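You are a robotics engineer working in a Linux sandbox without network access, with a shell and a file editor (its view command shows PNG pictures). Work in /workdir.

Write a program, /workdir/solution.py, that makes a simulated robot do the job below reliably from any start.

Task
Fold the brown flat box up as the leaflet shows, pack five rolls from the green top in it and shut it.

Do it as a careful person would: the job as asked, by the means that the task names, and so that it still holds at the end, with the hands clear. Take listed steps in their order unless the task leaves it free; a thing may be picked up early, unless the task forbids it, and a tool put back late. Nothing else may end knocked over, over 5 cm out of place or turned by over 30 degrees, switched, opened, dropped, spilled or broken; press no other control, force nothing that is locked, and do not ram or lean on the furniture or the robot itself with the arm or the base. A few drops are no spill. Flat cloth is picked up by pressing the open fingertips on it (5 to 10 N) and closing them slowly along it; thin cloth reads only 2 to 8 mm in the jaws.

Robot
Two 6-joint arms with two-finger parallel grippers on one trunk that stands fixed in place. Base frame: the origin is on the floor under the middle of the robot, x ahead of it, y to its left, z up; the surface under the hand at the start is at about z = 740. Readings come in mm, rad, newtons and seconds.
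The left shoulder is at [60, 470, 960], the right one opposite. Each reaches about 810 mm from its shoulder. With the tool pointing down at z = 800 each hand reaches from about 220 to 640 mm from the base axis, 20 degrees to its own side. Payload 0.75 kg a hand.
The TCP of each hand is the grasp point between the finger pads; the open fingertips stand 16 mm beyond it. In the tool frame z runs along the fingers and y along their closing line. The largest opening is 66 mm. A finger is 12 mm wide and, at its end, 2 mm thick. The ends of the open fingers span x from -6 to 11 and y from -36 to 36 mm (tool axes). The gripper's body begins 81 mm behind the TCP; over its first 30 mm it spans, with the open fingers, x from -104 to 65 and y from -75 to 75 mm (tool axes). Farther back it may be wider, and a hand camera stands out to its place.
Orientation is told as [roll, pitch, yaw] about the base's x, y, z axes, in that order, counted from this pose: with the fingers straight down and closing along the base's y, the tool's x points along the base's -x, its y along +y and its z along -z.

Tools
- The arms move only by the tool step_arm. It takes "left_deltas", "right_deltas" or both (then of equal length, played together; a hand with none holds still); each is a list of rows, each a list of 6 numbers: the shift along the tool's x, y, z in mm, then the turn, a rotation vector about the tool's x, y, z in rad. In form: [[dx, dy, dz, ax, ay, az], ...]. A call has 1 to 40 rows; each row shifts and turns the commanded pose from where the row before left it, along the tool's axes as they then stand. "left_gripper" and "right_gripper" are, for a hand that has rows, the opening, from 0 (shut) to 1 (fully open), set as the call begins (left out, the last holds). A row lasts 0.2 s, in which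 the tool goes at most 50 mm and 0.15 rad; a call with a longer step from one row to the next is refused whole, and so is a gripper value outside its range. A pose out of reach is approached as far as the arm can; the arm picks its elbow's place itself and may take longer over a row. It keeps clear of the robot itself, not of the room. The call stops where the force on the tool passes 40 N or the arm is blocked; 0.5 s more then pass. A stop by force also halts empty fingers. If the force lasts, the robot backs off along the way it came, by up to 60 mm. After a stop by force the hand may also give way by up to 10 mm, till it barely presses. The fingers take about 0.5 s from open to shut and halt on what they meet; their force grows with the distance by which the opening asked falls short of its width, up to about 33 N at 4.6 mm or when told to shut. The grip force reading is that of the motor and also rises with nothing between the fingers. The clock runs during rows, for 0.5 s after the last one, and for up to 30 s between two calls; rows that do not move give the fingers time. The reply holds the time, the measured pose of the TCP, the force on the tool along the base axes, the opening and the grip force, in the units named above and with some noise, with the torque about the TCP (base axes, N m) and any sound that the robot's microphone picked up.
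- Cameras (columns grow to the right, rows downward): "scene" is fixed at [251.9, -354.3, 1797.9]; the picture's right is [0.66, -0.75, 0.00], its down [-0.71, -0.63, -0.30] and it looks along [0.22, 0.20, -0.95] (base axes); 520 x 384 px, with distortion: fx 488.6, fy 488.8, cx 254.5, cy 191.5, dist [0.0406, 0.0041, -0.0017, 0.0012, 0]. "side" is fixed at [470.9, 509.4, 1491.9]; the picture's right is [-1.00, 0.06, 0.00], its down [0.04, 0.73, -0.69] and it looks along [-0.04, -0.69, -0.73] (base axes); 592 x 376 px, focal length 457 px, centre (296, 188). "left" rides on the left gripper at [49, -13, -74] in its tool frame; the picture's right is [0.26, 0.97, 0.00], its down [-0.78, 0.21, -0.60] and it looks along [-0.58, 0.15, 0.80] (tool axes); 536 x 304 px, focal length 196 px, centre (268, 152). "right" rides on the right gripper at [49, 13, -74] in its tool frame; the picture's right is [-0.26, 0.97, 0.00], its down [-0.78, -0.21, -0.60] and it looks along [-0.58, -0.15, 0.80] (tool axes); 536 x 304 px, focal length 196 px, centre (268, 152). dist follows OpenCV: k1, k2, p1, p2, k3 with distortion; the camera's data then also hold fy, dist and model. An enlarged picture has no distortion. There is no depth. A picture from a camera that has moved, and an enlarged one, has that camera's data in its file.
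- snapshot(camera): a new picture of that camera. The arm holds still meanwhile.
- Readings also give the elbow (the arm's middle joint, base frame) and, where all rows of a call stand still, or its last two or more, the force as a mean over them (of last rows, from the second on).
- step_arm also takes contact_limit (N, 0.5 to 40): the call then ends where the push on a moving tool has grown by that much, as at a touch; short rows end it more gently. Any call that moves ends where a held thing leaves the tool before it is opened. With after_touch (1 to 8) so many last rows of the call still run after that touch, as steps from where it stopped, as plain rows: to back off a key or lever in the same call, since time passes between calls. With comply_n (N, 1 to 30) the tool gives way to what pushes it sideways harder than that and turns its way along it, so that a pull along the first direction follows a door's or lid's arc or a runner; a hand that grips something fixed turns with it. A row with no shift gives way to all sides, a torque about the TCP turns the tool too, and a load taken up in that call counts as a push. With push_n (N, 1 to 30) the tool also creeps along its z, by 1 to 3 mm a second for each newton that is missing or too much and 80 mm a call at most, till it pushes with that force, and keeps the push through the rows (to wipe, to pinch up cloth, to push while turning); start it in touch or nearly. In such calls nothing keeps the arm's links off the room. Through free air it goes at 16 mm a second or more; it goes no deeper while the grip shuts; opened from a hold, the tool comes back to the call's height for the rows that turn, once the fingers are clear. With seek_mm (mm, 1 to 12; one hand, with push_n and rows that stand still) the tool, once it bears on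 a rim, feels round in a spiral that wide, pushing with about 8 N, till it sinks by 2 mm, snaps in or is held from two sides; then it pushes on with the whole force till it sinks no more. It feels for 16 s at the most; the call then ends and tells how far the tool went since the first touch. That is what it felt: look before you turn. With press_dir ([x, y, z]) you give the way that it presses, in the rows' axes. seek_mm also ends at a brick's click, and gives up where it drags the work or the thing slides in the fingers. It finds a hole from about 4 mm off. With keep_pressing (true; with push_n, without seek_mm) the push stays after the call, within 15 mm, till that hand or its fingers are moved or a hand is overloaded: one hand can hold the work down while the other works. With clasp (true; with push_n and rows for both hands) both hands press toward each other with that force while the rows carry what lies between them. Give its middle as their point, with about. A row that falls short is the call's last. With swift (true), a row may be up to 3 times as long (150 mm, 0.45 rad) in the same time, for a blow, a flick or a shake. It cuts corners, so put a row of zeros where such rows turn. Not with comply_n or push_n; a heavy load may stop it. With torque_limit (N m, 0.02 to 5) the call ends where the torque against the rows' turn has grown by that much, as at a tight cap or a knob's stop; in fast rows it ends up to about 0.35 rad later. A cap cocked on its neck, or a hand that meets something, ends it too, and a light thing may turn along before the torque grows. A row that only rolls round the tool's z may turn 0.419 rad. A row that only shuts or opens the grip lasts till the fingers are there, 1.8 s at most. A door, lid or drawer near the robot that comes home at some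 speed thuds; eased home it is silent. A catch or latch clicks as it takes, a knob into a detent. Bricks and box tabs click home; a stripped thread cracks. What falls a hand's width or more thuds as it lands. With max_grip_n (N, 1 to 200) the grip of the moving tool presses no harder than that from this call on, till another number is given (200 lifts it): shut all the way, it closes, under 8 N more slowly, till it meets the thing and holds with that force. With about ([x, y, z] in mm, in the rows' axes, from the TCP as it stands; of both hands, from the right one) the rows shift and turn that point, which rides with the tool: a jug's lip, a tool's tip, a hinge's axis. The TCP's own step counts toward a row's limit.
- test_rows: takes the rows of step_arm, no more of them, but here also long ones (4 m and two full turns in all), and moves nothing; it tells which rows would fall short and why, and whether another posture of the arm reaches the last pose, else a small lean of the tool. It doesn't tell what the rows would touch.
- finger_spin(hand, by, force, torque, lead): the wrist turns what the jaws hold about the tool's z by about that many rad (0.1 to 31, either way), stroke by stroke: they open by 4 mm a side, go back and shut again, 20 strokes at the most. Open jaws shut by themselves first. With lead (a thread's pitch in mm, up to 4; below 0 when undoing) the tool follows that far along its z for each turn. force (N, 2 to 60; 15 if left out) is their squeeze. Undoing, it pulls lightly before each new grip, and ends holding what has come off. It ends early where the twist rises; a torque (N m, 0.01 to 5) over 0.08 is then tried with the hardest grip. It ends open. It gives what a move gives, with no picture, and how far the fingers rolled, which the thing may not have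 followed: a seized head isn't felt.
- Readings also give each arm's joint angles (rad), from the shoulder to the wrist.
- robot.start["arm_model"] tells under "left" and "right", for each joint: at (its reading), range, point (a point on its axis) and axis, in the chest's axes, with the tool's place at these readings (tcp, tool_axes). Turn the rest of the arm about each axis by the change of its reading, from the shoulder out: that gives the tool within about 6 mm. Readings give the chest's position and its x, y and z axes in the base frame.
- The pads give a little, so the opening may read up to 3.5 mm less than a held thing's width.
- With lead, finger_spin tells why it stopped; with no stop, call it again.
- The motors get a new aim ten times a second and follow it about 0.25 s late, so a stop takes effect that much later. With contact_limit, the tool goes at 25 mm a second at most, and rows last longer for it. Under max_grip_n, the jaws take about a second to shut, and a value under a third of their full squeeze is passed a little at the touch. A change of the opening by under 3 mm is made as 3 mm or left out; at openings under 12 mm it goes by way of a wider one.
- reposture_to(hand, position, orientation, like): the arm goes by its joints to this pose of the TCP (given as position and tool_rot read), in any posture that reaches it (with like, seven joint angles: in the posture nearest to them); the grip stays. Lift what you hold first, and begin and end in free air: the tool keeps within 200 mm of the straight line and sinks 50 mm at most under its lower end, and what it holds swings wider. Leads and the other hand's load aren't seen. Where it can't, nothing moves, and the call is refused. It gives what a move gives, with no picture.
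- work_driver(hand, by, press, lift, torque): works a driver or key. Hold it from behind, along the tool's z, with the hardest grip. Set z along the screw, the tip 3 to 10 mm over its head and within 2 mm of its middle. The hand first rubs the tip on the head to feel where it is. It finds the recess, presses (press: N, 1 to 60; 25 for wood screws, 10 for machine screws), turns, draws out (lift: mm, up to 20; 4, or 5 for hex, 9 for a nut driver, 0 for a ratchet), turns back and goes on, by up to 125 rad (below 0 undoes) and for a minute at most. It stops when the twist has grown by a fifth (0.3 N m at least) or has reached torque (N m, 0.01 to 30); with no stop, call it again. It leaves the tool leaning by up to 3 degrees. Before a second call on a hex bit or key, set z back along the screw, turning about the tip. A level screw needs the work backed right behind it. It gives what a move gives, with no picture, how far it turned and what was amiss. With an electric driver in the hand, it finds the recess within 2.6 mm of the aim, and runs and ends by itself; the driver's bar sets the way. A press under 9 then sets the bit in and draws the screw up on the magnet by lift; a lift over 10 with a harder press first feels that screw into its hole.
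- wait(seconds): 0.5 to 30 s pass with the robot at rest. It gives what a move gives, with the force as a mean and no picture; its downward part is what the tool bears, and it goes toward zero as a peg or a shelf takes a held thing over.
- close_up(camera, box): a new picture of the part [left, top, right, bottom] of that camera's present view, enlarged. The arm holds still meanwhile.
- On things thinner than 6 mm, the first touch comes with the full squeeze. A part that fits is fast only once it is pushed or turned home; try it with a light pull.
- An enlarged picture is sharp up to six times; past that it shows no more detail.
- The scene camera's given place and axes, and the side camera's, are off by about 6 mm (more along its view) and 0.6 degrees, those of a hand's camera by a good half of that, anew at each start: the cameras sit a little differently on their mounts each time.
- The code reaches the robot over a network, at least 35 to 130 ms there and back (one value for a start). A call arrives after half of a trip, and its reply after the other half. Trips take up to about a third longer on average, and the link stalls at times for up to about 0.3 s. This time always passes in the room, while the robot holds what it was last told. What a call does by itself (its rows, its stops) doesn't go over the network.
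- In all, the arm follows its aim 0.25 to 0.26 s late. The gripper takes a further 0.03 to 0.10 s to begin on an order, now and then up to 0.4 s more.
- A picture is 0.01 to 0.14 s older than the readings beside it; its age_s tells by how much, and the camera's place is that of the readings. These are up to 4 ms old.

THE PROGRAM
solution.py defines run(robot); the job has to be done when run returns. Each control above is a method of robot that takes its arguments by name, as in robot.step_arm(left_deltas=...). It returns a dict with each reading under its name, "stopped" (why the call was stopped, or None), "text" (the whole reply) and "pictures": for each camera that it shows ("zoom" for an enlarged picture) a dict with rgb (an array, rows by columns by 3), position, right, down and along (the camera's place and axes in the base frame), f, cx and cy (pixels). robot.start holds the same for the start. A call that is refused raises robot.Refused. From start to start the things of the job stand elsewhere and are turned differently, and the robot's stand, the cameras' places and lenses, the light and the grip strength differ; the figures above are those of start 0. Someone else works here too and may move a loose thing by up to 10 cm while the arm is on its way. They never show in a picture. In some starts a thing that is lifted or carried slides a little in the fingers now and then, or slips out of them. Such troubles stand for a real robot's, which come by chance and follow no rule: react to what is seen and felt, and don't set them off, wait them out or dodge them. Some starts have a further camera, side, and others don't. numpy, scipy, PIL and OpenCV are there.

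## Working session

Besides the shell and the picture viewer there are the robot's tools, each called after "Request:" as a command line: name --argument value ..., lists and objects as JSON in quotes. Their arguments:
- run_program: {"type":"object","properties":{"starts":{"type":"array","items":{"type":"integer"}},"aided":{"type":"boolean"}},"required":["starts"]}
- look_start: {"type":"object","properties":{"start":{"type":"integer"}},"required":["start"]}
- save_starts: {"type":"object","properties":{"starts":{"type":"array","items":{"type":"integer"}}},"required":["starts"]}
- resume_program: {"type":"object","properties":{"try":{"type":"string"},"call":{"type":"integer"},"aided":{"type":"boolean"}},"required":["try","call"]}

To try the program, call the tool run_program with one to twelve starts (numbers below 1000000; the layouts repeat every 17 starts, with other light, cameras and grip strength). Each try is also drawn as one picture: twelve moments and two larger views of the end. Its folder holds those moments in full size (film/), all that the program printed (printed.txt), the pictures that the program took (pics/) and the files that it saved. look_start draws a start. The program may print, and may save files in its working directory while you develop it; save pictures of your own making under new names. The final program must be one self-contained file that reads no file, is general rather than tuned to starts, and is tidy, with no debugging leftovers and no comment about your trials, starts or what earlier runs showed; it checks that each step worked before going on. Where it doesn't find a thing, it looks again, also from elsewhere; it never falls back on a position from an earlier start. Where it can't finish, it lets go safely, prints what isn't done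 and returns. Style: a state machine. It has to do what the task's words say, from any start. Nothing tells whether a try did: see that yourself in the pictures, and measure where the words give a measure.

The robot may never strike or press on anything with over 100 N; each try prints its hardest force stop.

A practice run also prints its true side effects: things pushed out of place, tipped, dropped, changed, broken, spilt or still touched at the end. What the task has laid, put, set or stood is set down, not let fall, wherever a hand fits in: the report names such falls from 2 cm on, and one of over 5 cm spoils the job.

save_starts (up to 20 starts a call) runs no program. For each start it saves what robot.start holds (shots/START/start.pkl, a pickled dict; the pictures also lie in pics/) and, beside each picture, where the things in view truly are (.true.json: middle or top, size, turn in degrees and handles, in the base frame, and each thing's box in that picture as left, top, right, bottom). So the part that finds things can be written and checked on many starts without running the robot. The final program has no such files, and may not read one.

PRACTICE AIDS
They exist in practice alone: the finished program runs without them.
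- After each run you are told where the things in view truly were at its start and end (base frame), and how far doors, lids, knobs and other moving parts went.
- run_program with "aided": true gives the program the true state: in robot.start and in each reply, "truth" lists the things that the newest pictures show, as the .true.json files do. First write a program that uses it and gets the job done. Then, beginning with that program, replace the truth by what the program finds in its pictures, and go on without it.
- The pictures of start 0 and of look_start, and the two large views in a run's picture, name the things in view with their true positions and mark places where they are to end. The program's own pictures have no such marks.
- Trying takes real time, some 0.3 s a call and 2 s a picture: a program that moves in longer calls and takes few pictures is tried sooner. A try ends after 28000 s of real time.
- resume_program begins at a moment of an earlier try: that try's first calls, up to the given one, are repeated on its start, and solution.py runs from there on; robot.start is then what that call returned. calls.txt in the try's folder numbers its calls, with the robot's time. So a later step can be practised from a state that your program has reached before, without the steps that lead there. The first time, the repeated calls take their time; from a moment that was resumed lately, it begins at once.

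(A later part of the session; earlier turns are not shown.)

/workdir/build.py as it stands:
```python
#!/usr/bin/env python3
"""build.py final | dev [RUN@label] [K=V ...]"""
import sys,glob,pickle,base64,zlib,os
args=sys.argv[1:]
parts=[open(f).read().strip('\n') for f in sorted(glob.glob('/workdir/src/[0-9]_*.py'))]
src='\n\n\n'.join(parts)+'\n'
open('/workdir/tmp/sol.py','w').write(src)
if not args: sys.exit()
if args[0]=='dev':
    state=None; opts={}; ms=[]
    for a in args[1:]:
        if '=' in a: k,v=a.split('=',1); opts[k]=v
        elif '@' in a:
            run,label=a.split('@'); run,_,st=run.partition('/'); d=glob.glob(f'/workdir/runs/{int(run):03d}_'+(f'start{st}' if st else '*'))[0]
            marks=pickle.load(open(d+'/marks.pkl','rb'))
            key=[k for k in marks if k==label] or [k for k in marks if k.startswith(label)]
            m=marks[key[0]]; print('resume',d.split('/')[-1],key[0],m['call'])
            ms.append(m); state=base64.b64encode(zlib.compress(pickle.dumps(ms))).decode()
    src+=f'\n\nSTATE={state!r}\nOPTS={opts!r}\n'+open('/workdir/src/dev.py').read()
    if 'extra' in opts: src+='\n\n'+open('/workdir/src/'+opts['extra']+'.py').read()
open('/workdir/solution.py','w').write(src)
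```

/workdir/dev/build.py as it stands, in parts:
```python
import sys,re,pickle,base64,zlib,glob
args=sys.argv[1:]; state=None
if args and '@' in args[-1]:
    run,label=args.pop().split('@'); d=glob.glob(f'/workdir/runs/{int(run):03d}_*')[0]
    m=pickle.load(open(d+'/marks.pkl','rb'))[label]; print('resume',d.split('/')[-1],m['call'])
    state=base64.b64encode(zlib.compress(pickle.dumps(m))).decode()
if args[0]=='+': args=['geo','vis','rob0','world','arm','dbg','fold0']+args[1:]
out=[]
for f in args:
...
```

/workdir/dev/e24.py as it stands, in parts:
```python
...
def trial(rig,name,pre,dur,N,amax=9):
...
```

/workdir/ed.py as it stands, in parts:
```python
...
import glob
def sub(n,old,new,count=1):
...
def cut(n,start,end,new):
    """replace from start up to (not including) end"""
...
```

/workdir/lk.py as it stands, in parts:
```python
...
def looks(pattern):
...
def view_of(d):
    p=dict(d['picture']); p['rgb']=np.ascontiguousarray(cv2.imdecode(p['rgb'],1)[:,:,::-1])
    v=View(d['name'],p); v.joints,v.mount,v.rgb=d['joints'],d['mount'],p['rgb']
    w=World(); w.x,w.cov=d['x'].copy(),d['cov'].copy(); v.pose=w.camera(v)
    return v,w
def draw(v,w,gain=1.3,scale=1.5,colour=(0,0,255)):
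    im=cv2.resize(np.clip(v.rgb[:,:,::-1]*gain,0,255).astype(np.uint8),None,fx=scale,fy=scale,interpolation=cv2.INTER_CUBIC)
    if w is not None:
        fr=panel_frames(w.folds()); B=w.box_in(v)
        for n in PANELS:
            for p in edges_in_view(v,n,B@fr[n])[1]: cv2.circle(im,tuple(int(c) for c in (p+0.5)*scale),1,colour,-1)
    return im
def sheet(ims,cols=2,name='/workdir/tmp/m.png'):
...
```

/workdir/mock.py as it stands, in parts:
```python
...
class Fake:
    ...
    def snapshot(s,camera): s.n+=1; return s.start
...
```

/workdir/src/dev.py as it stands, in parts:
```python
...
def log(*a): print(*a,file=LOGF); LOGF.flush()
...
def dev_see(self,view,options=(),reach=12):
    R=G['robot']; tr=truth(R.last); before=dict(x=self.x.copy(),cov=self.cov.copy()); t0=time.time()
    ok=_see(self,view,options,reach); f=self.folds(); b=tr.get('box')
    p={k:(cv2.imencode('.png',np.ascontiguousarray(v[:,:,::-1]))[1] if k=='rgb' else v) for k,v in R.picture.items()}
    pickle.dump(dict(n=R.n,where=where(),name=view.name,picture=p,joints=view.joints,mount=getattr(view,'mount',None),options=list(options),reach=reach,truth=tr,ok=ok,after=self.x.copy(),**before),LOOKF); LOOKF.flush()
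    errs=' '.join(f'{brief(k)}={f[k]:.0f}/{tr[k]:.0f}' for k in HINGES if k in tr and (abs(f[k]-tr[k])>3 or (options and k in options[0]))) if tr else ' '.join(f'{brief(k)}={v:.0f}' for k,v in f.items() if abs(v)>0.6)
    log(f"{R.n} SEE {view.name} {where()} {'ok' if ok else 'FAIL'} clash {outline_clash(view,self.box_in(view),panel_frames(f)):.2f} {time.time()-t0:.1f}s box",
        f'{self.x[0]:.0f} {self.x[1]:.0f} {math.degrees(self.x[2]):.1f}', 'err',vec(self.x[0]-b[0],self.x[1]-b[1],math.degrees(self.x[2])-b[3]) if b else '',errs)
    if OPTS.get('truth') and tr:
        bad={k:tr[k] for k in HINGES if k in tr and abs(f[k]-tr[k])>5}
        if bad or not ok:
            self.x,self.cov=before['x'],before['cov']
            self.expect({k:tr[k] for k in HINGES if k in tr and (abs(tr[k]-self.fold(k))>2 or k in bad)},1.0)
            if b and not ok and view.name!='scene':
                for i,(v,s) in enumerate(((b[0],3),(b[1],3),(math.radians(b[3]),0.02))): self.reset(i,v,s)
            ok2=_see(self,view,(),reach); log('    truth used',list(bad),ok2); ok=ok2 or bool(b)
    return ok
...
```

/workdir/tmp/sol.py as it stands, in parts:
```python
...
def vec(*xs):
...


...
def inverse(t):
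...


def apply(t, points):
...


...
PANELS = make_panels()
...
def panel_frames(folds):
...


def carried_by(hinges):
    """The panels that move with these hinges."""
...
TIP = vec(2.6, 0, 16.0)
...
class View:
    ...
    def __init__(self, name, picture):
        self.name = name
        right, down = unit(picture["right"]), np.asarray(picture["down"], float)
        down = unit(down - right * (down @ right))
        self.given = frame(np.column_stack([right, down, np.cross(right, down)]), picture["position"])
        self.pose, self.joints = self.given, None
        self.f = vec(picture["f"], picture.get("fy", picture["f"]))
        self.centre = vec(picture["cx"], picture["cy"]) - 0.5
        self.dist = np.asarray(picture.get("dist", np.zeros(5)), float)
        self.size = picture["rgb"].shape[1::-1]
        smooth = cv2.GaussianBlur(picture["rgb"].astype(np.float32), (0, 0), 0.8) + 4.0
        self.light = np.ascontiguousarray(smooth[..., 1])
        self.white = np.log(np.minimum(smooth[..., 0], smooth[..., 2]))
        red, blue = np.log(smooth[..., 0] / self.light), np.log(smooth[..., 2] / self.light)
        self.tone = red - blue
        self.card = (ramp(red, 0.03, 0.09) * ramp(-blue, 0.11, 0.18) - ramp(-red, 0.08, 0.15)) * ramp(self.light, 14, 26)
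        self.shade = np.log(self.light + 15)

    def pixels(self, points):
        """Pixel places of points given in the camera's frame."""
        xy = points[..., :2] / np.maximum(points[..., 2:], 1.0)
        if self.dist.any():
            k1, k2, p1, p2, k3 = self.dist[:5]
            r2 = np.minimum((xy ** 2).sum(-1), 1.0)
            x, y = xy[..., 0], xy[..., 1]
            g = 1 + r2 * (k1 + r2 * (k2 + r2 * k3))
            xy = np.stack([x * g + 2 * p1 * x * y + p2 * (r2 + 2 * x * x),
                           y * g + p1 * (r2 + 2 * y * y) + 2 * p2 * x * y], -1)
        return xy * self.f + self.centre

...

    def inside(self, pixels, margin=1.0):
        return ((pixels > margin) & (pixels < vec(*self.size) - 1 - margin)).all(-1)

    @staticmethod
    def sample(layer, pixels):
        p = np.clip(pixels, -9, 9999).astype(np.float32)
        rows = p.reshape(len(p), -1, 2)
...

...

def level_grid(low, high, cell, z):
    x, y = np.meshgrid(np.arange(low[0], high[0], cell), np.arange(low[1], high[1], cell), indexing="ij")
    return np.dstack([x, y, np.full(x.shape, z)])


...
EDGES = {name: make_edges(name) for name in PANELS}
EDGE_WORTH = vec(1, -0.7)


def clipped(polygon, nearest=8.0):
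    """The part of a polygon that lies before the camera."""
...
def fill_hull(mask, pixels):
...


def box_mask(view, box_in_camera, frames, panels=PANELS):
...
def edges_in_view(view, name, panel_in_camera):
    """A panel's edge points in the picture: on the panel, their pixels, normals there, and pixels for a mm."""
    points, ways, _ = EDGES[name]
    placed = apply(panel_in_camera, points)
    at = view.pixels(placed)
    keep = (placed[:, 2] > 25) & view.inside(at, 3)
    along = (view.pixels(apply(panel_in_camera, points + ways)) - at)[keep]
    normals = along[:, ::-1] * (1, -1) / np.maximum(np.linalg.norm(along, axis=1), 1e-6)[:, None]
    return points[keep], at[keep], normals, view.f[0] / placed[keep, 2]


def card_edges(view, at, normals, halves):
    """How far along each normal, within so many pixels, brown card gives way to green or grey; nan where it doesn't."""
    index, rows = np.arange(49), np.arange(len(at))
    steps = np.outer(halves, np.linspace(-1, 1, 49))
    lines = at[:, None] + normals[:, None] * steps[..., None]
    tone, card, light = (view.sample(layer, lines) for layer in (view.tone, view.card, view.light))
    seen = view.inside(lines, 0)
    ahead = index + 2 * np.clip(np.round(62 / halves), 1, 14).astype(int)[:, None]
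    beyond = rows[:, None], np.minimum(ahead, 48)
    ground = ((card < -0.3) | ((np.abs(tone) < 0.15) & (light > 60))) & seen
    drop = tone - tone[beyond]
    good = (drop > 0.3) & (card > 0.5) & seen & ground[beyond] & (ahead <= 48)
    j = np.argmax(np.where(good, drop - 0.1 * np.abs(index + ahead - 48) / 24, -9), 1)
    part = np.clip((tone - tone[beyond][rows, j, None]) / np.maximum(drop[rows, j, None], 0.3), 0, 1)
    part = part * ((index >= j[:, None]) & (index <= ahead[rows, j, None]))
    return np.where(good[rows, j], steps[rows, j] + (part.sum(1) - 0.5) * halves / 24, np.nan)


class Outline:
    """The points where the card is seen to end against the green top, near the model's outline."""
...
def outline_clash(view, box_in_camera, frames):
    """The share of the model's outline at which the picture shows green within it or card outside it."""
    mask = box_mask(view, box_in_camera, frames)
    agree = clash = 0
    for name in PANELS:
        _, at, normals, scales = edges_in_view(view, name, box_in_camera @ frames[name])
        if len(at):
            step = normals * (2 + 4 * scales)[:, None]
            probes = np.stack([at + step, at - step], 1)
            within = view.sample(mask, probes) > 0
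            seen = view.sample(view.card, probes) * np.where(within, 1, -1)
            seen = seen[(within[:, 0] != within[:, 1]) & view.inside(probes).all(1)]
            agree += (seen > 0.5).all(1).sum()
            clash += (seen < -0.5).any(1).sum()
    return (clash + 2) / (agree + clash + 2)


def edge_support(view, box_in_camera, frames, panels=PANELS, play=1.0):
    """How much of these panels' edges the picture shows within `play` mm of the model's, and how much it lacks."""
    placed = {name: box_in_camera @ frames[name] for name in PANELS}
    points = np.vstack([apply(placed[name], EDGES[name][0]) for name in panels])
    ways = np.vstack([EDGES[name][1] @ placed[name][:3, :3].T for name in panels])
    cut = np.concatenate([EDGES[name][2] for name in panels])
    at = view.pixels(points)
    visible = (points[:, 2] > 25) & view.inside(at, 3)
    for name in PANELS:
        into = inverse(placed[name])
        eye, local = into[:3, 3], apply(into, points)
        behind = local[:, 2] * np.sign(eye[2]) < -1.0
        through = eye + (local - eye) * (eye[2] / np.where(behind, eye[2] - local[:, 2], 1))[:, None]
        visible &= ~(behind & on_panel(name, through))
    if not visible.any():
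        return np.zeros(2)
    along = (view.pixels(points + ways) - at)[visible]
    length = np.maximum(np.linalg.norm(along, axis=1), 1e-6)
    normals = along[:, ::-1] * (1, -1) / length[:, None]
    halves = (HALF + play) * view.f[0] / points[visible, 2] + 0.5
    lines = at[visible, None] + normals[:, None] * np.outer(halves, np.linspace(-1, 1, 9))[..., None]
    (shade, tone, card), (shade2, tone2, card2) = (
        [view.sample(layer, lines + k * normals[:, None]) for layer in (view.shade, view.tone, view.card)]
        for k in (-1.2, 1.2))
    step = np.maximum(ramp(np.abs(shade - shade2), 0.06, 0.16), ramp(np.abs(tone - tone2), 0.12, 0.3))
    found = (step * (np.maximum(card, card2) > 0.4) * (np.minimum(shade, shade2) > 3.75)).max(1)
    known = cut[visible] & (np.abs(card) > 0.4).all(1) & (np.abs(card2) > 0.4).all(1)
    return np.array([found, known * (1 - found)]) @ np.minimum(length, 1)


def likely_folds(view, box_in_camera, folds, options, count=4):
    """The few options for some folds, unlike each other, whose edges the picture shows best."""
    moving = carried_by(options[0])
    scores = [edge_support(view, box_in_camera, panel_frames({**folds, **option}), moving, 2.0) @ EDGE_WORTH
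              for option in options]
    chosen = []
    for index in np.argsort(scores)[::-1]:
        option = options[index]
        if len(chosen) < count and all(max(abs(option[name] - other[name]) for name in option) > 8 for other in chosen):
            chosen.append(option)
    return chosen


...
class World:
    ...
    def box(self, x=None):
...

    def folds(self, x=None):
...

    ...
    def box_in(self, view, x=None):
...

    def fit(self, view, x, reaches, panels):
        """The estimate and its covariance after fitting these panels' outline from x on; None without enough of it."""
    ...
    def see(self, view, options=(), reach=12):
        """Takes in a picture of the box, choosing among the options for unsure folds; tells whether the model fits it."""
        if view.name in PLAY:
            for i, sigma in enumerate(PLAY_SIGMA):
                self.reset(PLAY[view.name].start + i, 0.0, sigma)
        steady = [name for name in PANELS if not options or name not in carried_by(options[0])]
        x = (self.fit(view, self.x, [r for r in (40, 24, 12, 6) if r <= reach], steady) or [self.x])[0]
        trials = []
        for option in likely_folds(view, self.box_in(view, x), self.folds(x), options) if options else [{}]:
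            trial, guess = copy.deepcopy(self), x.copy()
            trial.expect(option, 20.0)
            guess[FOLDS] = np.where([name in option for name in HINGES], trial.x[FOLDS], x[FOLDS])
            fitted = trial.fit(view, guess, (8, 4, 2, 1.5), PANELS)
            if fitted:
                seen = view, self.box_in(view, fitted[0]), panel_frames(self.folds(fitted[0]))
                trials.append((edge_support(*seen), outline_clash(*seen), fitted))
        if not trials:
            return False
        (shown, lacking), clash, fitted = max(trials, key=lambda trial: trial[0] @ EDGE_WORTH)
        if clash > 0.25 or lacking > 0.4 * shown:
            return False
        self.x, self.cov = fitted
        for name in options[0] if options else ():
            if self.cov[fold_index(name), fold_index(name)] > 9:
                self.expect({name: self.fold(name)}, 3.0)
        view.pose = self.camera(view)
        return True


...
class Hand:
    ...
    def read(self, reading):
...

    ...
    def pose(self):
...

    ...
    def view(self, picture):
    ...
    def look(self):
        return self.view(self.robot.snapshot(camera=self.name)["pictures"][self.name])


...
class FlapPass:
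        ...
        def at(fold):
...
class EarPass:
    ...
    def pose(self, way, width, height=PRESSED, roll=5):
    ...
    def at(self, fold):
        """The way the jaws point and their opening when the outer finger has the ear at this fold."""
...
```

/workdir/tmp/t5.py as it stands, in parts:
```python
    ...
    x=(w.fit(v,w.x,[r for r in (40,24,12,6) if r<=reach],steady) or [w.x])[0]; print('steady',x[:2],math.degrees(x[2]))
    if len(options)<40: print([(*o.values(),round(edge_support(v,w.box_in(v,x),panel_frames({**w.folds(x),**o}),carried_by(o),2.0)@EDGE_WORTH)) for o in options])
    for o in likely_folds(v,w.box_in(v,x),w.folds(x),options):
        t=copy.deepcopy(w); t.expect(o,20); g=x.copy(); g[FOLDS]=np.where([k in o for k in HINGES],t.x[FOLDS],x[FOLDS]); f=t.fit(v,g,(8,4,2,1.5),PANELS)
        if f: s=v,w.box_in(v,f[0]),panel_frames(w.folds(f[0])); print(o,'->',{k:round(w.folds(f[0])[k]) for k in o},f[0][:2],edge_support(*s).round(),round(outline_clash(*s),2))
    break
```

View /workdir/tmp/m.png

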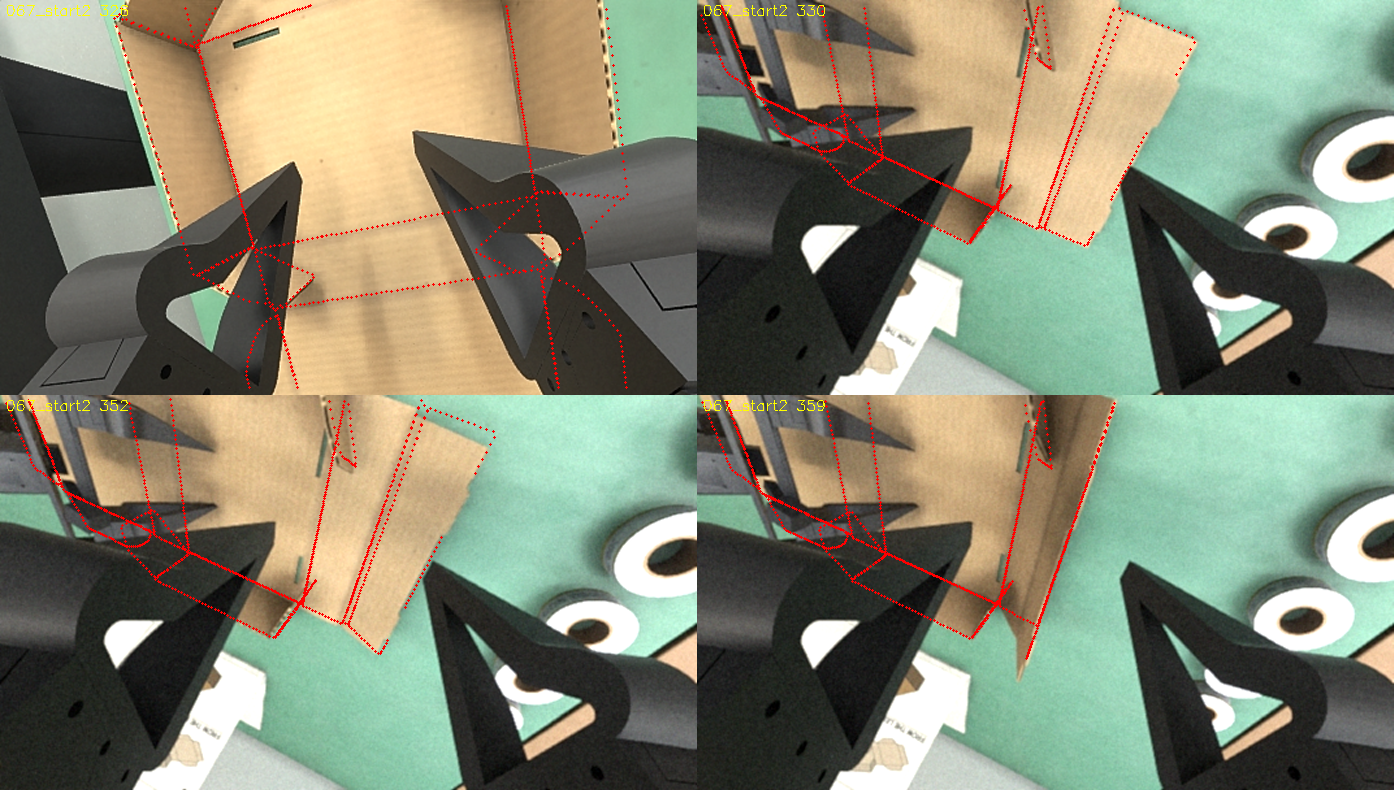

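```bash
cd /workdir; cat > tmp/t6.py <<'E'
import sys; sys.path.insert(0,'/workdir')
from lk import *
for d in looks('067_start2'):
    if d['n'] in (326,330,352) and d['reach']==12:
        v,w=view_of(d)
        s=v,w.box_in(v),panel_frames(w.folds())
        print(d['n'],[Outline(*s,r,PANELS).count for r in (12,8,4,2,1.5)])
        for p in {326:[(330,40),(420,60),(490,60),(130,60),(100,100)],330:[(330,60),(300,120),(420,60),(380,100)],352:[(330,60),(420,60)]}[d['n']]:
            print(p,v.rgb[p[1],p[0]],round(float(v.card[p[1],p[0]]),2),round(float(v.tone[p[1],p[0]]),2))
E
python3 tmp/t6.py; python3 tmp/t5.py 067/2 330; python3 tmp/t5.py 067/2 359
```

```text
326 [55, 55, 55, 54, 40]
(330, 40) [194 163 117] 1.0 0.49
(420, 60) [141 113  80] 1.0 0.56
(490, 60) [112 157 126] -1.0 -0.11
(130, 60) [145 118  82] 1.0 0.55
(100, 100) [28 29 28] 0.0 -0.0
330 [125, 124, 122, 121, 121]
(330, 60) [182 159 121] 1.0 0.41
(300, 120) [187 162 125] 1.0 0.39
(420, 60) [133 174 156] -1.0 -0.15
(380, 100) [108 148 133] -1.0 -0.2
352 [119, 118, 106, 92, 92]
(330, 60) [158 135 102] 1.0 0.42
(420, 60) [136 177 156] -1.0 -0.14
prior [ 417.4 -111.8] [4.2 4.2] truth (424.0, -107.0, 741.0, 0.0, 0) {'front': (0, 0.3), 'rim': (0, -0.0), 'inner': (0, 0.0)}
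steady [ 417.  -110.6] -0.822013069388828
{'front': 72, 'rim': 72.0, 'inner': 24.0} -> {'front': 90, 'rim': 57, 'inner': 16} [ 417.2 -111. ] [171.  15.] 0.62
{'front': 72, 'rim': 0.0, 'inner': 0.0} -> {'front': 85, 'rim': -11, 'inner': 4} [ 416.7 -113.4] [158.  22.] 0.64
{'front': 72, 'rim': 24.0, 'inner': 8.0} -> {'front': 84, 'rim': -3, 'inner': 11} [ 416.1 -113.3] [149.  15.] 0.67
{'front': 78, 'rim': 12.0, 'inner': 4.0} -> {'front': 84, 'rim': -10, 'inner': 6} [ 416.6 -113.5] [150.  20.] 0.65
prior [ 421.6 -113.8] [4.2 4.2] truth (427.0, -111.0, 741.0, -2.0, 0) {'front': (40, 42.3), 'rim': (18, 18.8), 'inner': (6, 3.0)}
steady [ 423.4 -114.3] -2.142039704251619
{'front': 18, 'rim': 48.0, 'inner': 16.0} -> {'front': 3, 'rim': 82, 'inner': -2} [ 423.7 -114.1] [359.   6.] 0.06
{'front': 0, 'rim': 60.0, 'inner': 20.0} -> {'front': 6, 'rim': 70, 'inner': 5} [ 423.9 -114.4] [360.   4.] 0.06
{'front': 12, 'rim': 82, 'inner': 30} -> {'front': 3, 'rim': 84, 'inner': 13} [ 423.4 -113.8] [345.  23.] 0.07
{'front': 12, 'rim': 72.0, 'inner': 24.0} -> {'front': 3, 'rim': 83, 'inner': 7} [ 423.5 -113.8] [333.  33.] 0.06
```

```bash
cd /workdir; ls runs | tail -12; cat > tmp/t6.py <<'E'
import sys; sys.path.insert(0,'/workdir')
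from lk import *
ims=[]
for d in looks('067_start2'):
    if d['n'] in (326,) and d['reach']==12:
        v,w=view_of(d)
        x=w.fit(v,w.x,(12,6),list(PANELS))[0]; x=w.fit(v,x,(8,4,2,1.5),list(PANELS))[0]
        print((x-w.x)[:17], {k:round(a) for k,a in w.folds(x).items()}, d['truth'])
        w.x=x; s=v,w.box_in(v),panel_frames(w.folds())
        print(outline_clash(*s),edge_support(*s))
        ims.append(draw(v,w,1.0,2.2))
sheet(ims,1)
E
python3 tmp/t6.py
```

```text
062_start5
063_start2
063_start5
064_start2
064_start5
064_start7
065_start1
065_start7
066_start1
066_start2
067_start1
067_start2
[-1.1 -2.1 -0.   0.   0.   0.   0.   0.   0.   0.   0.1  0.   0.   0.1  0.1  1.9  0. ] {'front': 0, 'rim': 0, 'inner': 0, 'back': 0, 'lid': 0, 'tuck': 0, 'far side': 75, 'far front ear': 74, 'far back ear': 61, 'far wing': 0, 'near side': 76, 'near front ear': 61, 'near back ear': 65, 'near wing': 0} {'box': (424.0, -107.0, 741.0, 0.0, 0), 'rolls': [(288.0, 209.0, 750.0, 0), (354.0, 209.0, 750.0, 0), (420.0, 208.0, 750.0, 0), (486.0, 209.0, 750.0, 0), (549.0, 211.0, 750.0, 0)], 'back': 0.0, 'far back ear': 62.2, 'near back ear': 63.2, 'far side': 74.4, 'near side': 75.8, 'far front ear': 71.1, 'near front ear': 59.8, 'front': 0.3, 'lid': -0.0}
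0.26229508196721313 [270.7  15.6]
```

View /workdir/tmp/m.png

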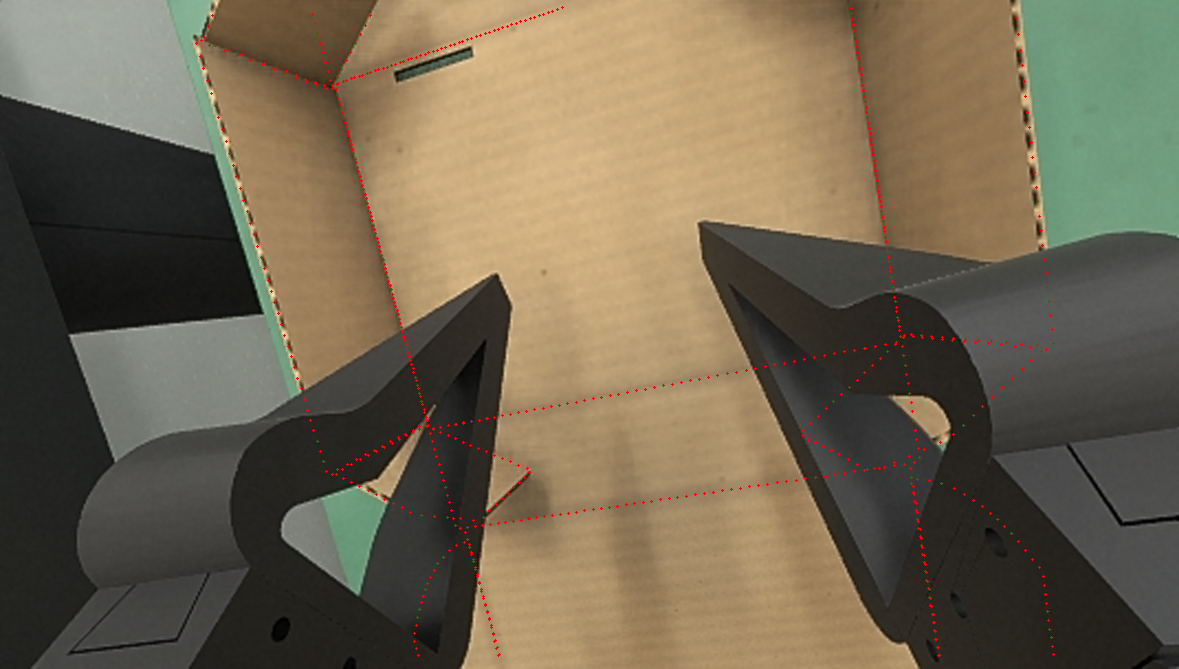

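```bash
cd /workdir; python3 - <<'E'
from ed import *
sub(2,'''        self.shade = np.log(self.light + 15)
''','''        self.shade = np.log(self.light + 15)
        self.hidden = np.zeros(self.size[::-1], np.uint8)

    def hide(self, tool, width):
        """Leaves a gripper's fingers out of what is taken for the box."""
        for side in (1, -1):
            for ends in zip(finger_section(side, width, 0), finger_section(side, width, 100)):
                ends = np.array(ends)
            rails = np.stack([finger_section(side, width, back) for back in (-2, 100)], 1)
            corners = np.vstack([clipped(rail) for rail in apply(inverse(self.pose) @ tool, rails)])
            if len(corners) >= 3:
                fill_hull(self.hidden, self.pixels(corners))
''')
sub(2,'''            for ends in zip(finger_section(side, width, 0), finger_section(side, width, 100)):
                ends = np.array(ends)
''','')
sub(2,'''    def inside(self, pixels, margin=1.0):
        return ((pixels > margin) & (pixels < vec(*self.size) - 1 - margin)).all(-1)
''','''    def inside(self, pixels, margin=1.0):
        return ((pixels > margin) & (pixels < vec(*self.size) - 1 - margin)).all(-1)

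    def shows(self, pixels, margin=1.0):
        return self.inside(pixels, margin) & (self.sample(self.hidden, pixels) == 0)
''')
sub(2,'''def level_grid(''','''def finger_section(side, width, back):
    """The corners of a finger, with some room round it, so far behind its tip (tool frame)."""
    return np.array([(x, side * (width / 2 + y), TIP[2] - back)
                     for x in (-3 - 0.35 * back, 8 + 0.22 * back) for y in (-1 + 0.05 * back, 4 + 0.46 * back)])


def level_grid(''')
sub(2,'view.inside(at, 3)','view.shows(at, 3)',2)
sub(2,'view.inside(lines, 0)','view.shows(lines, 0)')
sub(2,'view.inside(probes)','view.shows(probes)')
sub(2,'''    return np.array([found, known * (1 - found)]) @ np.minimum(length, 1)
''','''    _, cell = np.unique(at[visible] // 8 @ (1, 1000), return_inverse=True)
    crowding = np.maximum(np.bincount(cell, np.minimum(length, 2.5))[cell] / 2.5, 1)
    return np.array([found, known * (1 - found)]) @ (np.minimum(length, 1) / crowding)


def likeness(view, box_in_camera, frames, panels=PANELS, play=1.0):
    """A score for the edges that the model shares with the picture, and for the card rather than green it covers."""
    covered = view.card[box_mask(view, box_in_camera, frames) > view.hidden].sum()
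    scale = view.f[0] / np.linalg.norm(box_in_camera[:3, 3])
    return edge_support(view, box_in_camera, frames, panels, play) @ (1, -0.7) + covered / scale ** 2 / 80
''')
sub(2,'EDGE_WORTH = vec(1, -0.7)\n','')
sub(2,'''[edge_support(view, box_in_camera, panel_frames({**folds, **option}), moving, 2.0) @ EDGE_WORTH
              for option in options]''','''[likeness(view, box_in_camera, panel_frames({**folds, **option}), moving, 2.0) for option in options]''')
cut(3,'''            if fitted:
                seen''','''        self.x, self.cov = fitted''','''            if fitted:
                frames = panel_frames(self.folds(fitted[0]))
                seen = view, self.box_in(view, fitted[0]), frames
                shown, lacking = edge_support(*seen)
                if outline_clash(*seen) < 0.25 and lacking < 0.4 * shown:
                    trials.append((likeness(view, self.box_in(view, x), frames) + likeness(*seen), fitted))
        if not trials:
            return False
        _, fitted = max(trials, key=lambda trial: trial[0])
''')
sub(3,'''                frames = panel_frames(self.folds(fitted[0]))
                seen = view, self.box_in(view, fitted[0]), frames
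''','''                seen = view, self.box_in(view, fitted[0]), panel_frames(self.folds(fitted[0]))
''')
sub(3,'likeness(view, self.box_in(view, x), frames) + likeness(*seen)','likeness(*seen)')
sub(4,'''        return self.view(self.robot.snapshot(camera=self.name)["pictures"][self.name])''','''        view = self.view(self.robot.snapshot(camera=self.name)["pictures"][self.name])
        view.hide(view.pose @ inverse(view.mount), self.width)
        view.hide(self.other.pose, self.other.width)
        return view''')
sub('dev','''joints=view.joints,''','''hidden=np.packbits(view.hidden),joints=view.joints,''')
E
python3 - <<'E'
s=open('/workdir/lk.py').read()
s=s.replace("    return v,w\n","""    if 'hidden' in d: v.hidden=np.unpackbits(d['hidden'])[:v.hidden.size].reshape(v.hidden.shape)
    elif d['name']!='scene': v.hide(v.pose@inverse(v.mount),{'pin':50,'bring':40}.get(d['where'].split(':')[0],66))
    return v,w
""",1).replace("    if w is not None:\n","    if w is not None:\n        im[cv2.resize(v.hidden,im.shape[1::-1])>0,0]=150\n")
open('/workdir/lk.py','w').write(s)
s=open('/workdir/tmp/t5.py').read()
s=s.replace("edge_support(v,w.box_in(v,x),panel_frames({**w.folds(x),**o}),carried_by(o),2.0)@EDGE_WORTH","likeness(v,w.box_in(v,x),panel_frames({**w.folds(x),**o}),carried_by(o),2.0)").replace("edge_support(*s).round(),","edge_support(*s).round(),round(likeness(*s)),")
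open('/workdir/tmp/t5.py','w').write(s)
E
./build.py; python3 lk.py 067/2:326,330; python3 tmp/t4.py '06[4-7]*' bad;  python3 tmp/t5.py 067/2 359
```

```text
065_start1 256 fold_flap:1264 True sup [82. 32.] clash 0.21 [-14.9   1.4] {'far side': (63, 42)}
065_start1 302 bring:1230 True sup [185.   1.] clash 0.03 [-0.1  0.1] {'near back ear': (0, 18)}
065_start1 323 sweep_ear:1286 False sup [ 7. 98.] clash 1.00 [0. 0.] {'near back ear': (86, 18)}
065_start7 73 drag:1212 False sup [23. 62.] clash 0.88 [0. 0.] {}
065_start7 76 drag:1212 False sup [27. 62.] clash 0.84 [0. 0.] {}
065_start7 79 drag:1212 False sup [22. 61.] clash 0.80 [0. 0.] {}
065_start7 82 drag:1212 False sup [22. 60.] clash 0.81 [0. 0.] {}
067_start2 248 fold_ear:1399 True sup [142.   5.] clash 0.02 [-0. -0.] {'near front ear': (66, 61)}
067_start2 352 look_at_front:1426 True sup [168.   1.] clash 0.09 [ 2.5 -4.3] {'rim': (12, 18)}
067_start2 359 look_at_front:1426 True sup [183.   4.] clash 0.06 [-0.1 -0. ] {'front': (12, 42), 'rim': (49, 19), 'inner': (21, 3)}
067_start2 385 roll_lip_over:1504 False sup [ 90. 102.] clash 0.89 [0. 0.] {'front': (90, 44), 'rim': (62, 18), 'inner': (20, 3), 'far side': (89, 76), 'far front ear': (90, 73), 'near side': (89, 73), 'near front ear': (90, 71)}
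067_start2 406 locate:1242 False sup [108.  25.] clash 0.68 [0. 0.] {}
183 looks 12 bad 43 s; median misfit, count [  5.8 133.2]
(np.float64(0.1), '065_start7', 3, 'locate:1129')
(np.float64(0.1), '065_start7', 54, 'locate:1129')
(np.float64(0.12), '067_start2', 282, 'fold_ear:1399')
(np.float64(0.17), '067_start2', 332, 'lift_lip:1435')
(np.float64(0.39), '065_start1', 256, 'fold_flap:1264')
0.0
prior [ 421.6 -113.8] [4.2 4.2] truth (427.0, -111.0, 741.0, -2.0, 0) {'front': (40, 42.3), 'rim': (18, 18.8), 'inner': (6, 3.0)}
steady [ 423.4 -114.3] -2.129014658489993
{'front': 42, 'rim': 18.0, 'inner': 6.0} -> {'front': 40, 'rim': 27, 'inner': -2} [ 422.9 -114.3] [161.   2.] 919 0.06
{'front': 18, 'rim': 48.0, 'inner': 16.0} -> {'front': 3, 'rim': 82, 'inner': -2} [ 423.7 -114.1] [174.   5.] 920 0.04
{'front': 6, 'rim': 60.0, 'inner': 20.0} -> {'front': 3, 'rim': 82, 'inner': -2} [ 423.4 -114.1] [171.   5.] 916 0.05
{'front': 6, 'rim': 72.0, 'inner': 24.0} -> {'front': 3, 'rim': 83, 'inner': 7} [ 423.5 -113.9] [169.  32.] 897 0.04
```

View /workdir/tmp/m.png

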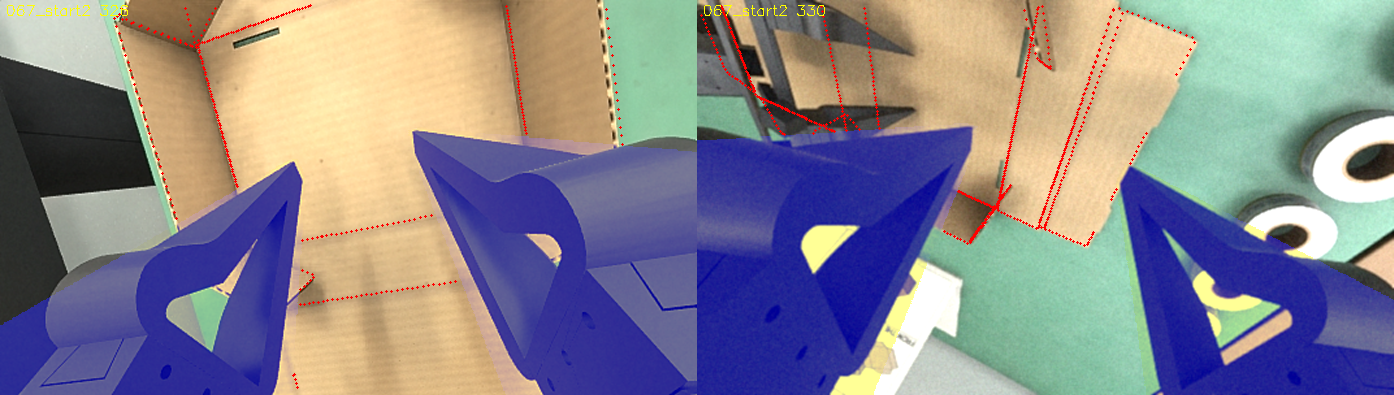

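```bash
cd /workdir; tail -n 32 runs/067_start1/log.txt | cut -c1-200; grep -n "fold:11\|fold_ear" runs/067_start2/log.txt | cut -d: -f2- | sed -n 1,48p | cut -c1-150
```

```text
254 386s fold_ear:1394 R14 tip -99,84,98 miss 5,-0,0 w66 g0 F-2,-5,2 | FFE=1 FS=74 NS=75 box 396 -253 2 
255 SEE right fold_ear:1394 ok clash 0.13 0.3s box 388 -258 0.9 err [-7.8 -5.2 -1.1] NFE=0/0
256 387s fold_ear:1398 R1 tip -100,85,72 miss 4,2,3 w66 g0 F2,1,5 | FFE=1 FS=74 NS=75 box 396 -253 2 
257 SEE right fold_ear:1399 ok clash 0.16 0.1s box 388 -258 0.9 err [-7.7 -5.2 -1.1] 
258 388s fold:1095 R1 tip -102,84,64 miss 3,1,1 w66 g0 F2,2,5 | FFE=1 FS=74 NS=75 box 396 -253 2 
259 389s fold:1095 R1 tip -104,83,63 miss 1,-0,-0 w66 g0 F5,5,-2 | FFE=1 FS=74 NS=75 box 396 -253 2 
260 391s fold:1096 R8 tip -104,84,5 miss 1,1,3 w66 g0 F4,5,27 | FFE=1 FS=74 NS=75 box 396 -252 2 
261 393s fold:1101 R5 tip -90,94,6 miss 3,0,3 w66 g0 F-6,-6,24 | FFE=1 FS=74 NFE=19 NS=88 box 396 -252 2 
262 394s fold:1101 R4 tip -78,89,6 miss 2,2,3 w44 g0 F-0,6,11 | FFE=1 FS=74 NFE=55 NS=90 box 395 -249 1 
263 396s fold:1101 R4 tip -75,79,5 miss 2,4,3 w21 g0 F5,12,10 | FFE=1 FS=74 NFE=85 NS=87 box 394 -250 1 
   stop; forces before ([0.0, -0.5, 0.4], [4.8, 12.4, 9.8]) after [-0.3, 0.9, 0.0] [-1.4, -2.5, 1.2]
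264 398s fold:1101 R3 tip -76,68,4 miss 2,2,3 w2 g21 F-1,-2,1 | FFE=1 FS=74 NFE=111 NS=86 box 392 -255 -2 [stopped: stopped in row 3 (right hand): the held thing left the tool; the commanded ]
265 398s fold:1101 R1 tip -76,67,4 miss 2,2,3 w2 g21 F2,6,8 | FFE=1 FS=74 NFE=111 NS=86 box 392 -255 -2 
   stop; forces before ([-0.9, -0.7, -0.1], [2.1, 6.3, 8.3]) after [0.2, 0.0, -0.5] [-2.1, -2.3, 2.9]
266 399s fold:1101 R1 tip -76,67,4 miss 2,2,3 w2 g21 F-2,-2,3 | FFE=1 FS=74 NFE=111 NS=86 box 392 -255 -2 [stopped: stopped in row 1 (right hand): the held thing left the tool; the commanded ]
267 400s fold:1101 R1 tip -77,67,4 miss 2,2,3 w2 g21 F8,10,11 | FFE=1 FS=74 NFE=111 NS=86 box 392 -255 -2 
268 401s fold:1101 R2 tip -77,69,4 miss -0,-3,3 w16 g2 F-7,-10,23 | FFE=1 FS=74 NFE=92 NS=83 box 390 -259 -1 
269 402s fold:1101 R3 tip -79,76,5 miss -1,-5,3 w34 g3 F-9,-14,25 | FFE=1 FS=74 NFE=71 NS=77 box 390 -261 -1 
270 404s fold:1101 R3 tip -82,83,6 miss -1,-6,3 w51 g2 F-11,-14,28 | FFE=1 FS=74 NFE=62 NS=77 box 390 -263 -1 
271 406s fold:1102 R6 tip -81,88,76 miss -0,-1,-3 w50 g0 F0,-1,-7 | FFE=1 FS=74 NFE=62 NS=77 box 390 -261 -1 
272 408s fold_ear:1394 R8 tip -90,74,95 miss -2,-2,-3 w66 g0 F7,8,-5 | FFE=1 FS=74 NFE=62 NS=77 box 390 -261 -1 
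273 SEE right fold_ear:1394 ok clash 0.06 0.3s box 383 -267 -1.5 err [-6.7 -6.  -0.5] NFE=60/62
274 409s fold_ear:1398 R2 tip -82,77,70 miss 1,0,1 w66 g0 F1,2,4 | FFE=1 FS=74 NFE=62 NS=77 box 390 -261 -1 
275 SEE right fold_ear:1399 ok clash 0.11 0.1s box 383 -267 -1.4 err [-6.5 -5.8 -0.4] 
276 410s fold:1095 R1 tip -84,76,62 miss 0,-0,-1 w66 g0 F1,1,5 | FFE=1 FS=74 NFE=62 NS=77 box 390 -261 -1 
277 411s fold:1095 R1 tip -85,77,62 miss -1,0,-1 w66 g0 F-5,-6,1 | FFE=1 FS=74 NFE=62 NS=77 box 390 -261 -1 
278 413s fold:1096 R8 tip -85,77,5 miss -1,1,3 w66 g0 F1,2,28 | FFE=1 FS=74 NFE=62 NS=77 box 390 -261 -1 
   stop; forces before ([-0.6, -0.2, -0.6], [0.7, 2.1, 27.9]) after [-0.2, -0.3, 0.7] [0.2, 0.0, 1.8]
279 414s fold:1101 R4 tip -84,74,5 miss -10,5,2 w53 g0 F0,0,2 | FFE=1 FS=74 NFE=65 NS=76 box 391 -258 -1 [stopped: stopped in row 1 (right hand): the force on the tool passed its limit at 40]
!!! SETBACK ears stopped in row 1 (right hand): the force on the tool passed its limit at 40 N (the readings are from after the stop); the commanded pose is now the measured one send:843 <- push:853 <
SHOT end FFE=1 FS=74 NFE=65 NS=76 box 391 -258 -1 [[328.0, 208.0, 750.0, 0.0], [397.0, 209.0, 750.0, 0.0], [462.0, 207.0, 750.0, 0.0], [524.0, 208.0, 750.0, 0.0], [353.0, 272.0, 750.0, 0.0]]
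END real 189 offsets [ 0.3  0.2 -0.2  0.9  0.3 -0.7] [ 0.4 -0.5  1.2 -2.9  1.  -1.4]
227 330s fold_ear:1394 R8 tip -103,82,98 miss 2,-1,-0 w66 g0 F-8,-9,0 | FS=75 NBE=-1 NFE=-1 NS=75 box 429 -252 0 
228 SEE right fold_ear:1394 ok clash 0.04 0.3s box 422 -255 -0.3 err [-7.4 -3.4 -0.3] NFE=-0/-1
229 332s fold_ear:1398 R1 tip -104,82,68 miss 1,-1,-1 w66 g0 F1,2,4 | FS=75 NBE=-1 NFE=-1 NS=75 box 429 -252 0 
230 SEE right fold_ear:1399 ok clash 0.02 0.1s box 421 -255 -0.4 err [-7.8 -3.3 -0.4] 
234 337s fold:1101 R5 tip -90,92,6 miss 2,-1,2 w66 g1 F-5,-7,21 | FS=75 NBE=-1 NFE=19 NS=89 box 429 -251 0 
235 338s fold:1101 R4 tip -79,88,5 miss 1,1,2 w46 g0 F7,7,11 | FS=75 NBE=-1 NFE=56 NS=90 box 427 -249 0 
236 340s fold:1101 R4 tip -76,78,4 miss 0,2,3 w22 g0 F9,12,6 | FS=75 NBE=-1 NFE=88 NS=87 box 427 -248 0 
237 342s fold:1101 R3 tip -79,68,4 miss -1,2,3 w2 g33 F7,9,9 | FS=75 NBE=-1 NFE=116 NS=85 box 426 -247 -1 
238 342s fold:1101 R1 tip -79,68,4 miss -1,2,3 w2 g33 F6,9,7 | FS=75 NBE=-1 NFE=116 NS=85 box 426 -247 -1 
239 343s fold:1101 R2 tip -79,70,4 miss -3,-2,2 w17 g3 F-13,-11,25 | FS=75 NBE=-1 NFE=95 NS=80 box 425 -251 0 
240 344s fold:1101 R3 tip -80,77,4 miss -2,-3,2 w33 g3 F-14,-15,27 | FS=75 NBE=-1 NFE=74 NS=76 box 425 -253 0 
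241 346s fold:1101 R3 tip -82,84,5 miss -1,-5,2 w50 g3 F-12,-15,26 | FS=75 NBE=-1 NFE=61 NS=76 box 426 -254 1 
242 348s fold:1102 R6 tip -81,89,78 miss -0,0,-1 w50 g0 F-2,-2,-7 | FS=75 NBE=-1 NFE=61 NS=76 box 427 -252 1 
243 350s fold_ear:1394 R8 tip -89,76,98 miss -0,1,-0 w66 g0 F9,9,-3 | FS=75 NBE=-1 NFE=61 NS=76 box 427 -252 1 
244 SEE right fold_ear:1394 ok clash 0.05 0.4s box 420 -257 0.3 err [-7.3 -4.9 -0.7] NFE=66/61
245 354s fold_ear:1394 R14 tip 102,84,96 miss -2,-0,-2 w66 g0 F-18,-10,-0 | FS=75 NFE=61 NS=76 box 427 -252 1 
246 SEE right fold_ear:1394 ok clash 0.02 0.4s box 422 -256 0.2 err [-5.4 -4.3 -0.8] FFE=1/1 NFE=66/61
247 355s fold_ear:1398 R1 tip 103,85,68 miss -1,1,-1 w66 g0 F4,3,5 | FS=75 NFE=61 NS=76 box 427 -252 1 
248 SEE right fold_ear:1399 ok clash 0.02 0.1s box 421 -256 0.3 err [-5.6 -4.5 -0.7] NFE=66/61
252 360s fold:1101 R5 tip 91,92,6 miss -0,-0,2 w62 g0 F14,9,9 | FFE=17 FS=91 NFE=61 NS=76 box 428 -252 1 
253 362s fold:1101 R4 tip 80,89,5 miss -0,3,2 w44 g0 F15,11,7 | FFE=49 FS=92 NFE=61 NS=75 box 428 -252 1 
254 363s fold:1101 R3 tip 74,78,4 miss -2,3,2 w21 g0 F12,11,5 | FFE=84 FS=86 NFE=61 NS=75 box 428 -253 2 
255 365s fold:1101 R3 tip 77,69,3 miss -1,3,2 w2 g33 F-11,-2,18 | FFE=111 FS=83 NFE=61 NS=75 box 433 -258 5 
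256 365s fold:1101 R1 tip 77,69,3 miss -1,3,2 w2 g33 F-10,-1,18 | FFE=111 FS=83 NFE=61 NS=75 box 433 -258 5 
257 366s fold:1101 R2 tip 77,72,4 miss -0,0,2 w15 g0 F15,9,8 | FFE=92 FS=78 NFE=61 NS=75 box 434 -260 5 
258 368s fold:1101 R3 tip 79,76,4 miss 1,-5,2 w33 g1 F-10,-9,17 | FFE=72 FS=74 NFE=61 NS=75 box 434 -264 5 
259 369s fold:1101 R3 tip 83,81,4 miss 2,-8,1 w50 g2 F-13,-14,21 | FFE=58 FS=74 NFE=61 NS=75 box 434 -266 5 
260 371s fold:1102 R6 tip 82,89,81 miss 1,-0,2 w49 g0 F-3,-2,-6 | FFE=58 FS=74 NFE=61 NS=75 box 434 -265 5 
261 373s fold_ear:1394 R8 tip 88,77,102 miss -0,1,4 w66 g0 F-12,-7,-4 | FFE=58 FS=74 NFE=61 NS=75 box 434 -265 5 
262 SEE right fold_ear:1394 ok clash 0.03 0.3s box 428 -269 4.3 err [-6.1 -4.2 -0.7] FFE=59/58 NFE=66/61
263 374s fold_ear:1398 R2 tip 85,78,68 miss -1,2,-1 w66 g0 F5,3,4 | FFE=58 FS=74 NFE=61 NS=75 box 434 -265 5 
264 SEE right fold_ear:1399 ok clash 0.03 0.1s box 427 -269 4.3 err [-6.5 -3.9 -0.7] 
268 380s fold:1101 R4 tip 75,72,5 miss -1,3,2 w49 g0 F15,9,8 | FFE=78 FS=75 NFE=61 NS=75 box 434 -263 5 
269 382s fold:1101 R4 tip 68,63,4 miss -3,3,2 w33 g0 F10,8,7 | FFE=99 FS=74 NFE=61 NS=75 box 434 -263 5 
270 383s fold:1101 R3 tip 69,56,3 miss -5,5,1 w16 g0 F-17,-4,19 | FFE=118 FS=73 NFE=61 NS=75 box 433 -263 5 
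271 384s fold:1101 R2 tip 75,50,2 miss -4,5,1 w3 g1 F-12,-1,20 | FFE=132 FS=73 front=1 NFE=60 NS=75 box 438 -268 9 
272 386s fold:1101 R1 tip 76,50,2 miss -3,4,1 w2 g0 F-3,1,20 | FFE=133 FS=73 front=1 NFE=60 NS=75 box 439 -268 10 
273 387s fold:1101 R3 tip 75,52,3 miss 2,-1,2 w20 g0 F18,8,7 | FFE=114 FS=73 NFE=60 NS=75 box 443 -271 9 
274 388s fold:1101 R3 tip 74,58,4 miss 2,-5,2 w40 g1 F15,4,8 | FFE=91 FS=72 NFE=60 NS=75 box 443 -274 9 
275 389s fold:1101 R4 tip 82,65,5 miss 2,-8,1 w56 g3 F-7,-9,20 | FFE=72 FS=71 NFE=60 NS=75 box 443 -276 8 
276 391s fold:1102 R6 tip 83,72,80 miss 3,-0,2 w56 g0 F-3,-2,-7 | FFE=72 FS=71 NFE=60 NS=75 box 443 -275 8 
277 393s fold_ear:1394 R8 tip 81,75,98 miss -0,-1,-0 w66 g0 F-17,-9,-0 | FFE=72 FS=71 NFE=60 NS=75 box 443 -275 8 
278 SEE right fold_ear:1394 ok clash 0.02 0.3s box 436 -279 8.0 err [-6.9 -4.3  0. ] FFE=74/72
279 397s fold_ear:1394 R14 tip 104,-79,98 miss -2,2,0 w66 g0 F16,2,-3 | FFE=72 FS=71 NBE=-1 box 443 -275 8 
280 SEE right fold_ear:1394 ok clash 0.02 0.3s box 437 -279 8.3 err [-6.4 -4.3  0.3] FBE=1/1
281 398s fold_ear:1398 R2 tip 105,-80,69 miss -1,1,-0 w66 g0 F2,0,3 | FFE=72 FS=71 NBE=-1 box 443 -275 8 
282 SEE right fold_ear:1399 ok clash 0.02 0.1s box 436 -279 8.2 err [-6.6 -4.1  0.2] 
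285 403s fold:1101 R5 tip 93,-90,5 miss -0,1,1 w60 g0 F16,3,7 | FBE=14 FFE=72 FS=90 NBE=-1 NS=75 box 444 -276 8 
```

```bash
cd /workdir; ls -t dev | head -40; grep -l "side_pose\|hold_side" dev/* | head; for r in runs/04[0-9]_* runs/05[0-2]_*; do echo -n "$(basename $r) "; done
```

```text
top.py
e27.py
e29.py
b.sh
fold1.py
e28.py
two.py
lid.py
fold2.py
e26.py
e25.py
e24.py
e23.py
e22.py
front.py
e21.py
arm.py
front2.py
e20.py
e19.py
e18.py
e17.py
e16.py
e15.py
fold0.py
e14.py
e13.py
e12.py
ear.py
e7.py
e11.py
e10.py
k2.py
build.py
dbg.py
e9.py
e8.py
e6.py
k.py
e4.py
dev/front2.py
040_start2 041_start2 042_start2 043_start2 044_start2 045_start2 046_start2 047_start2 048_start2 049_start2 050_start2 051_start2 052_start2 
```

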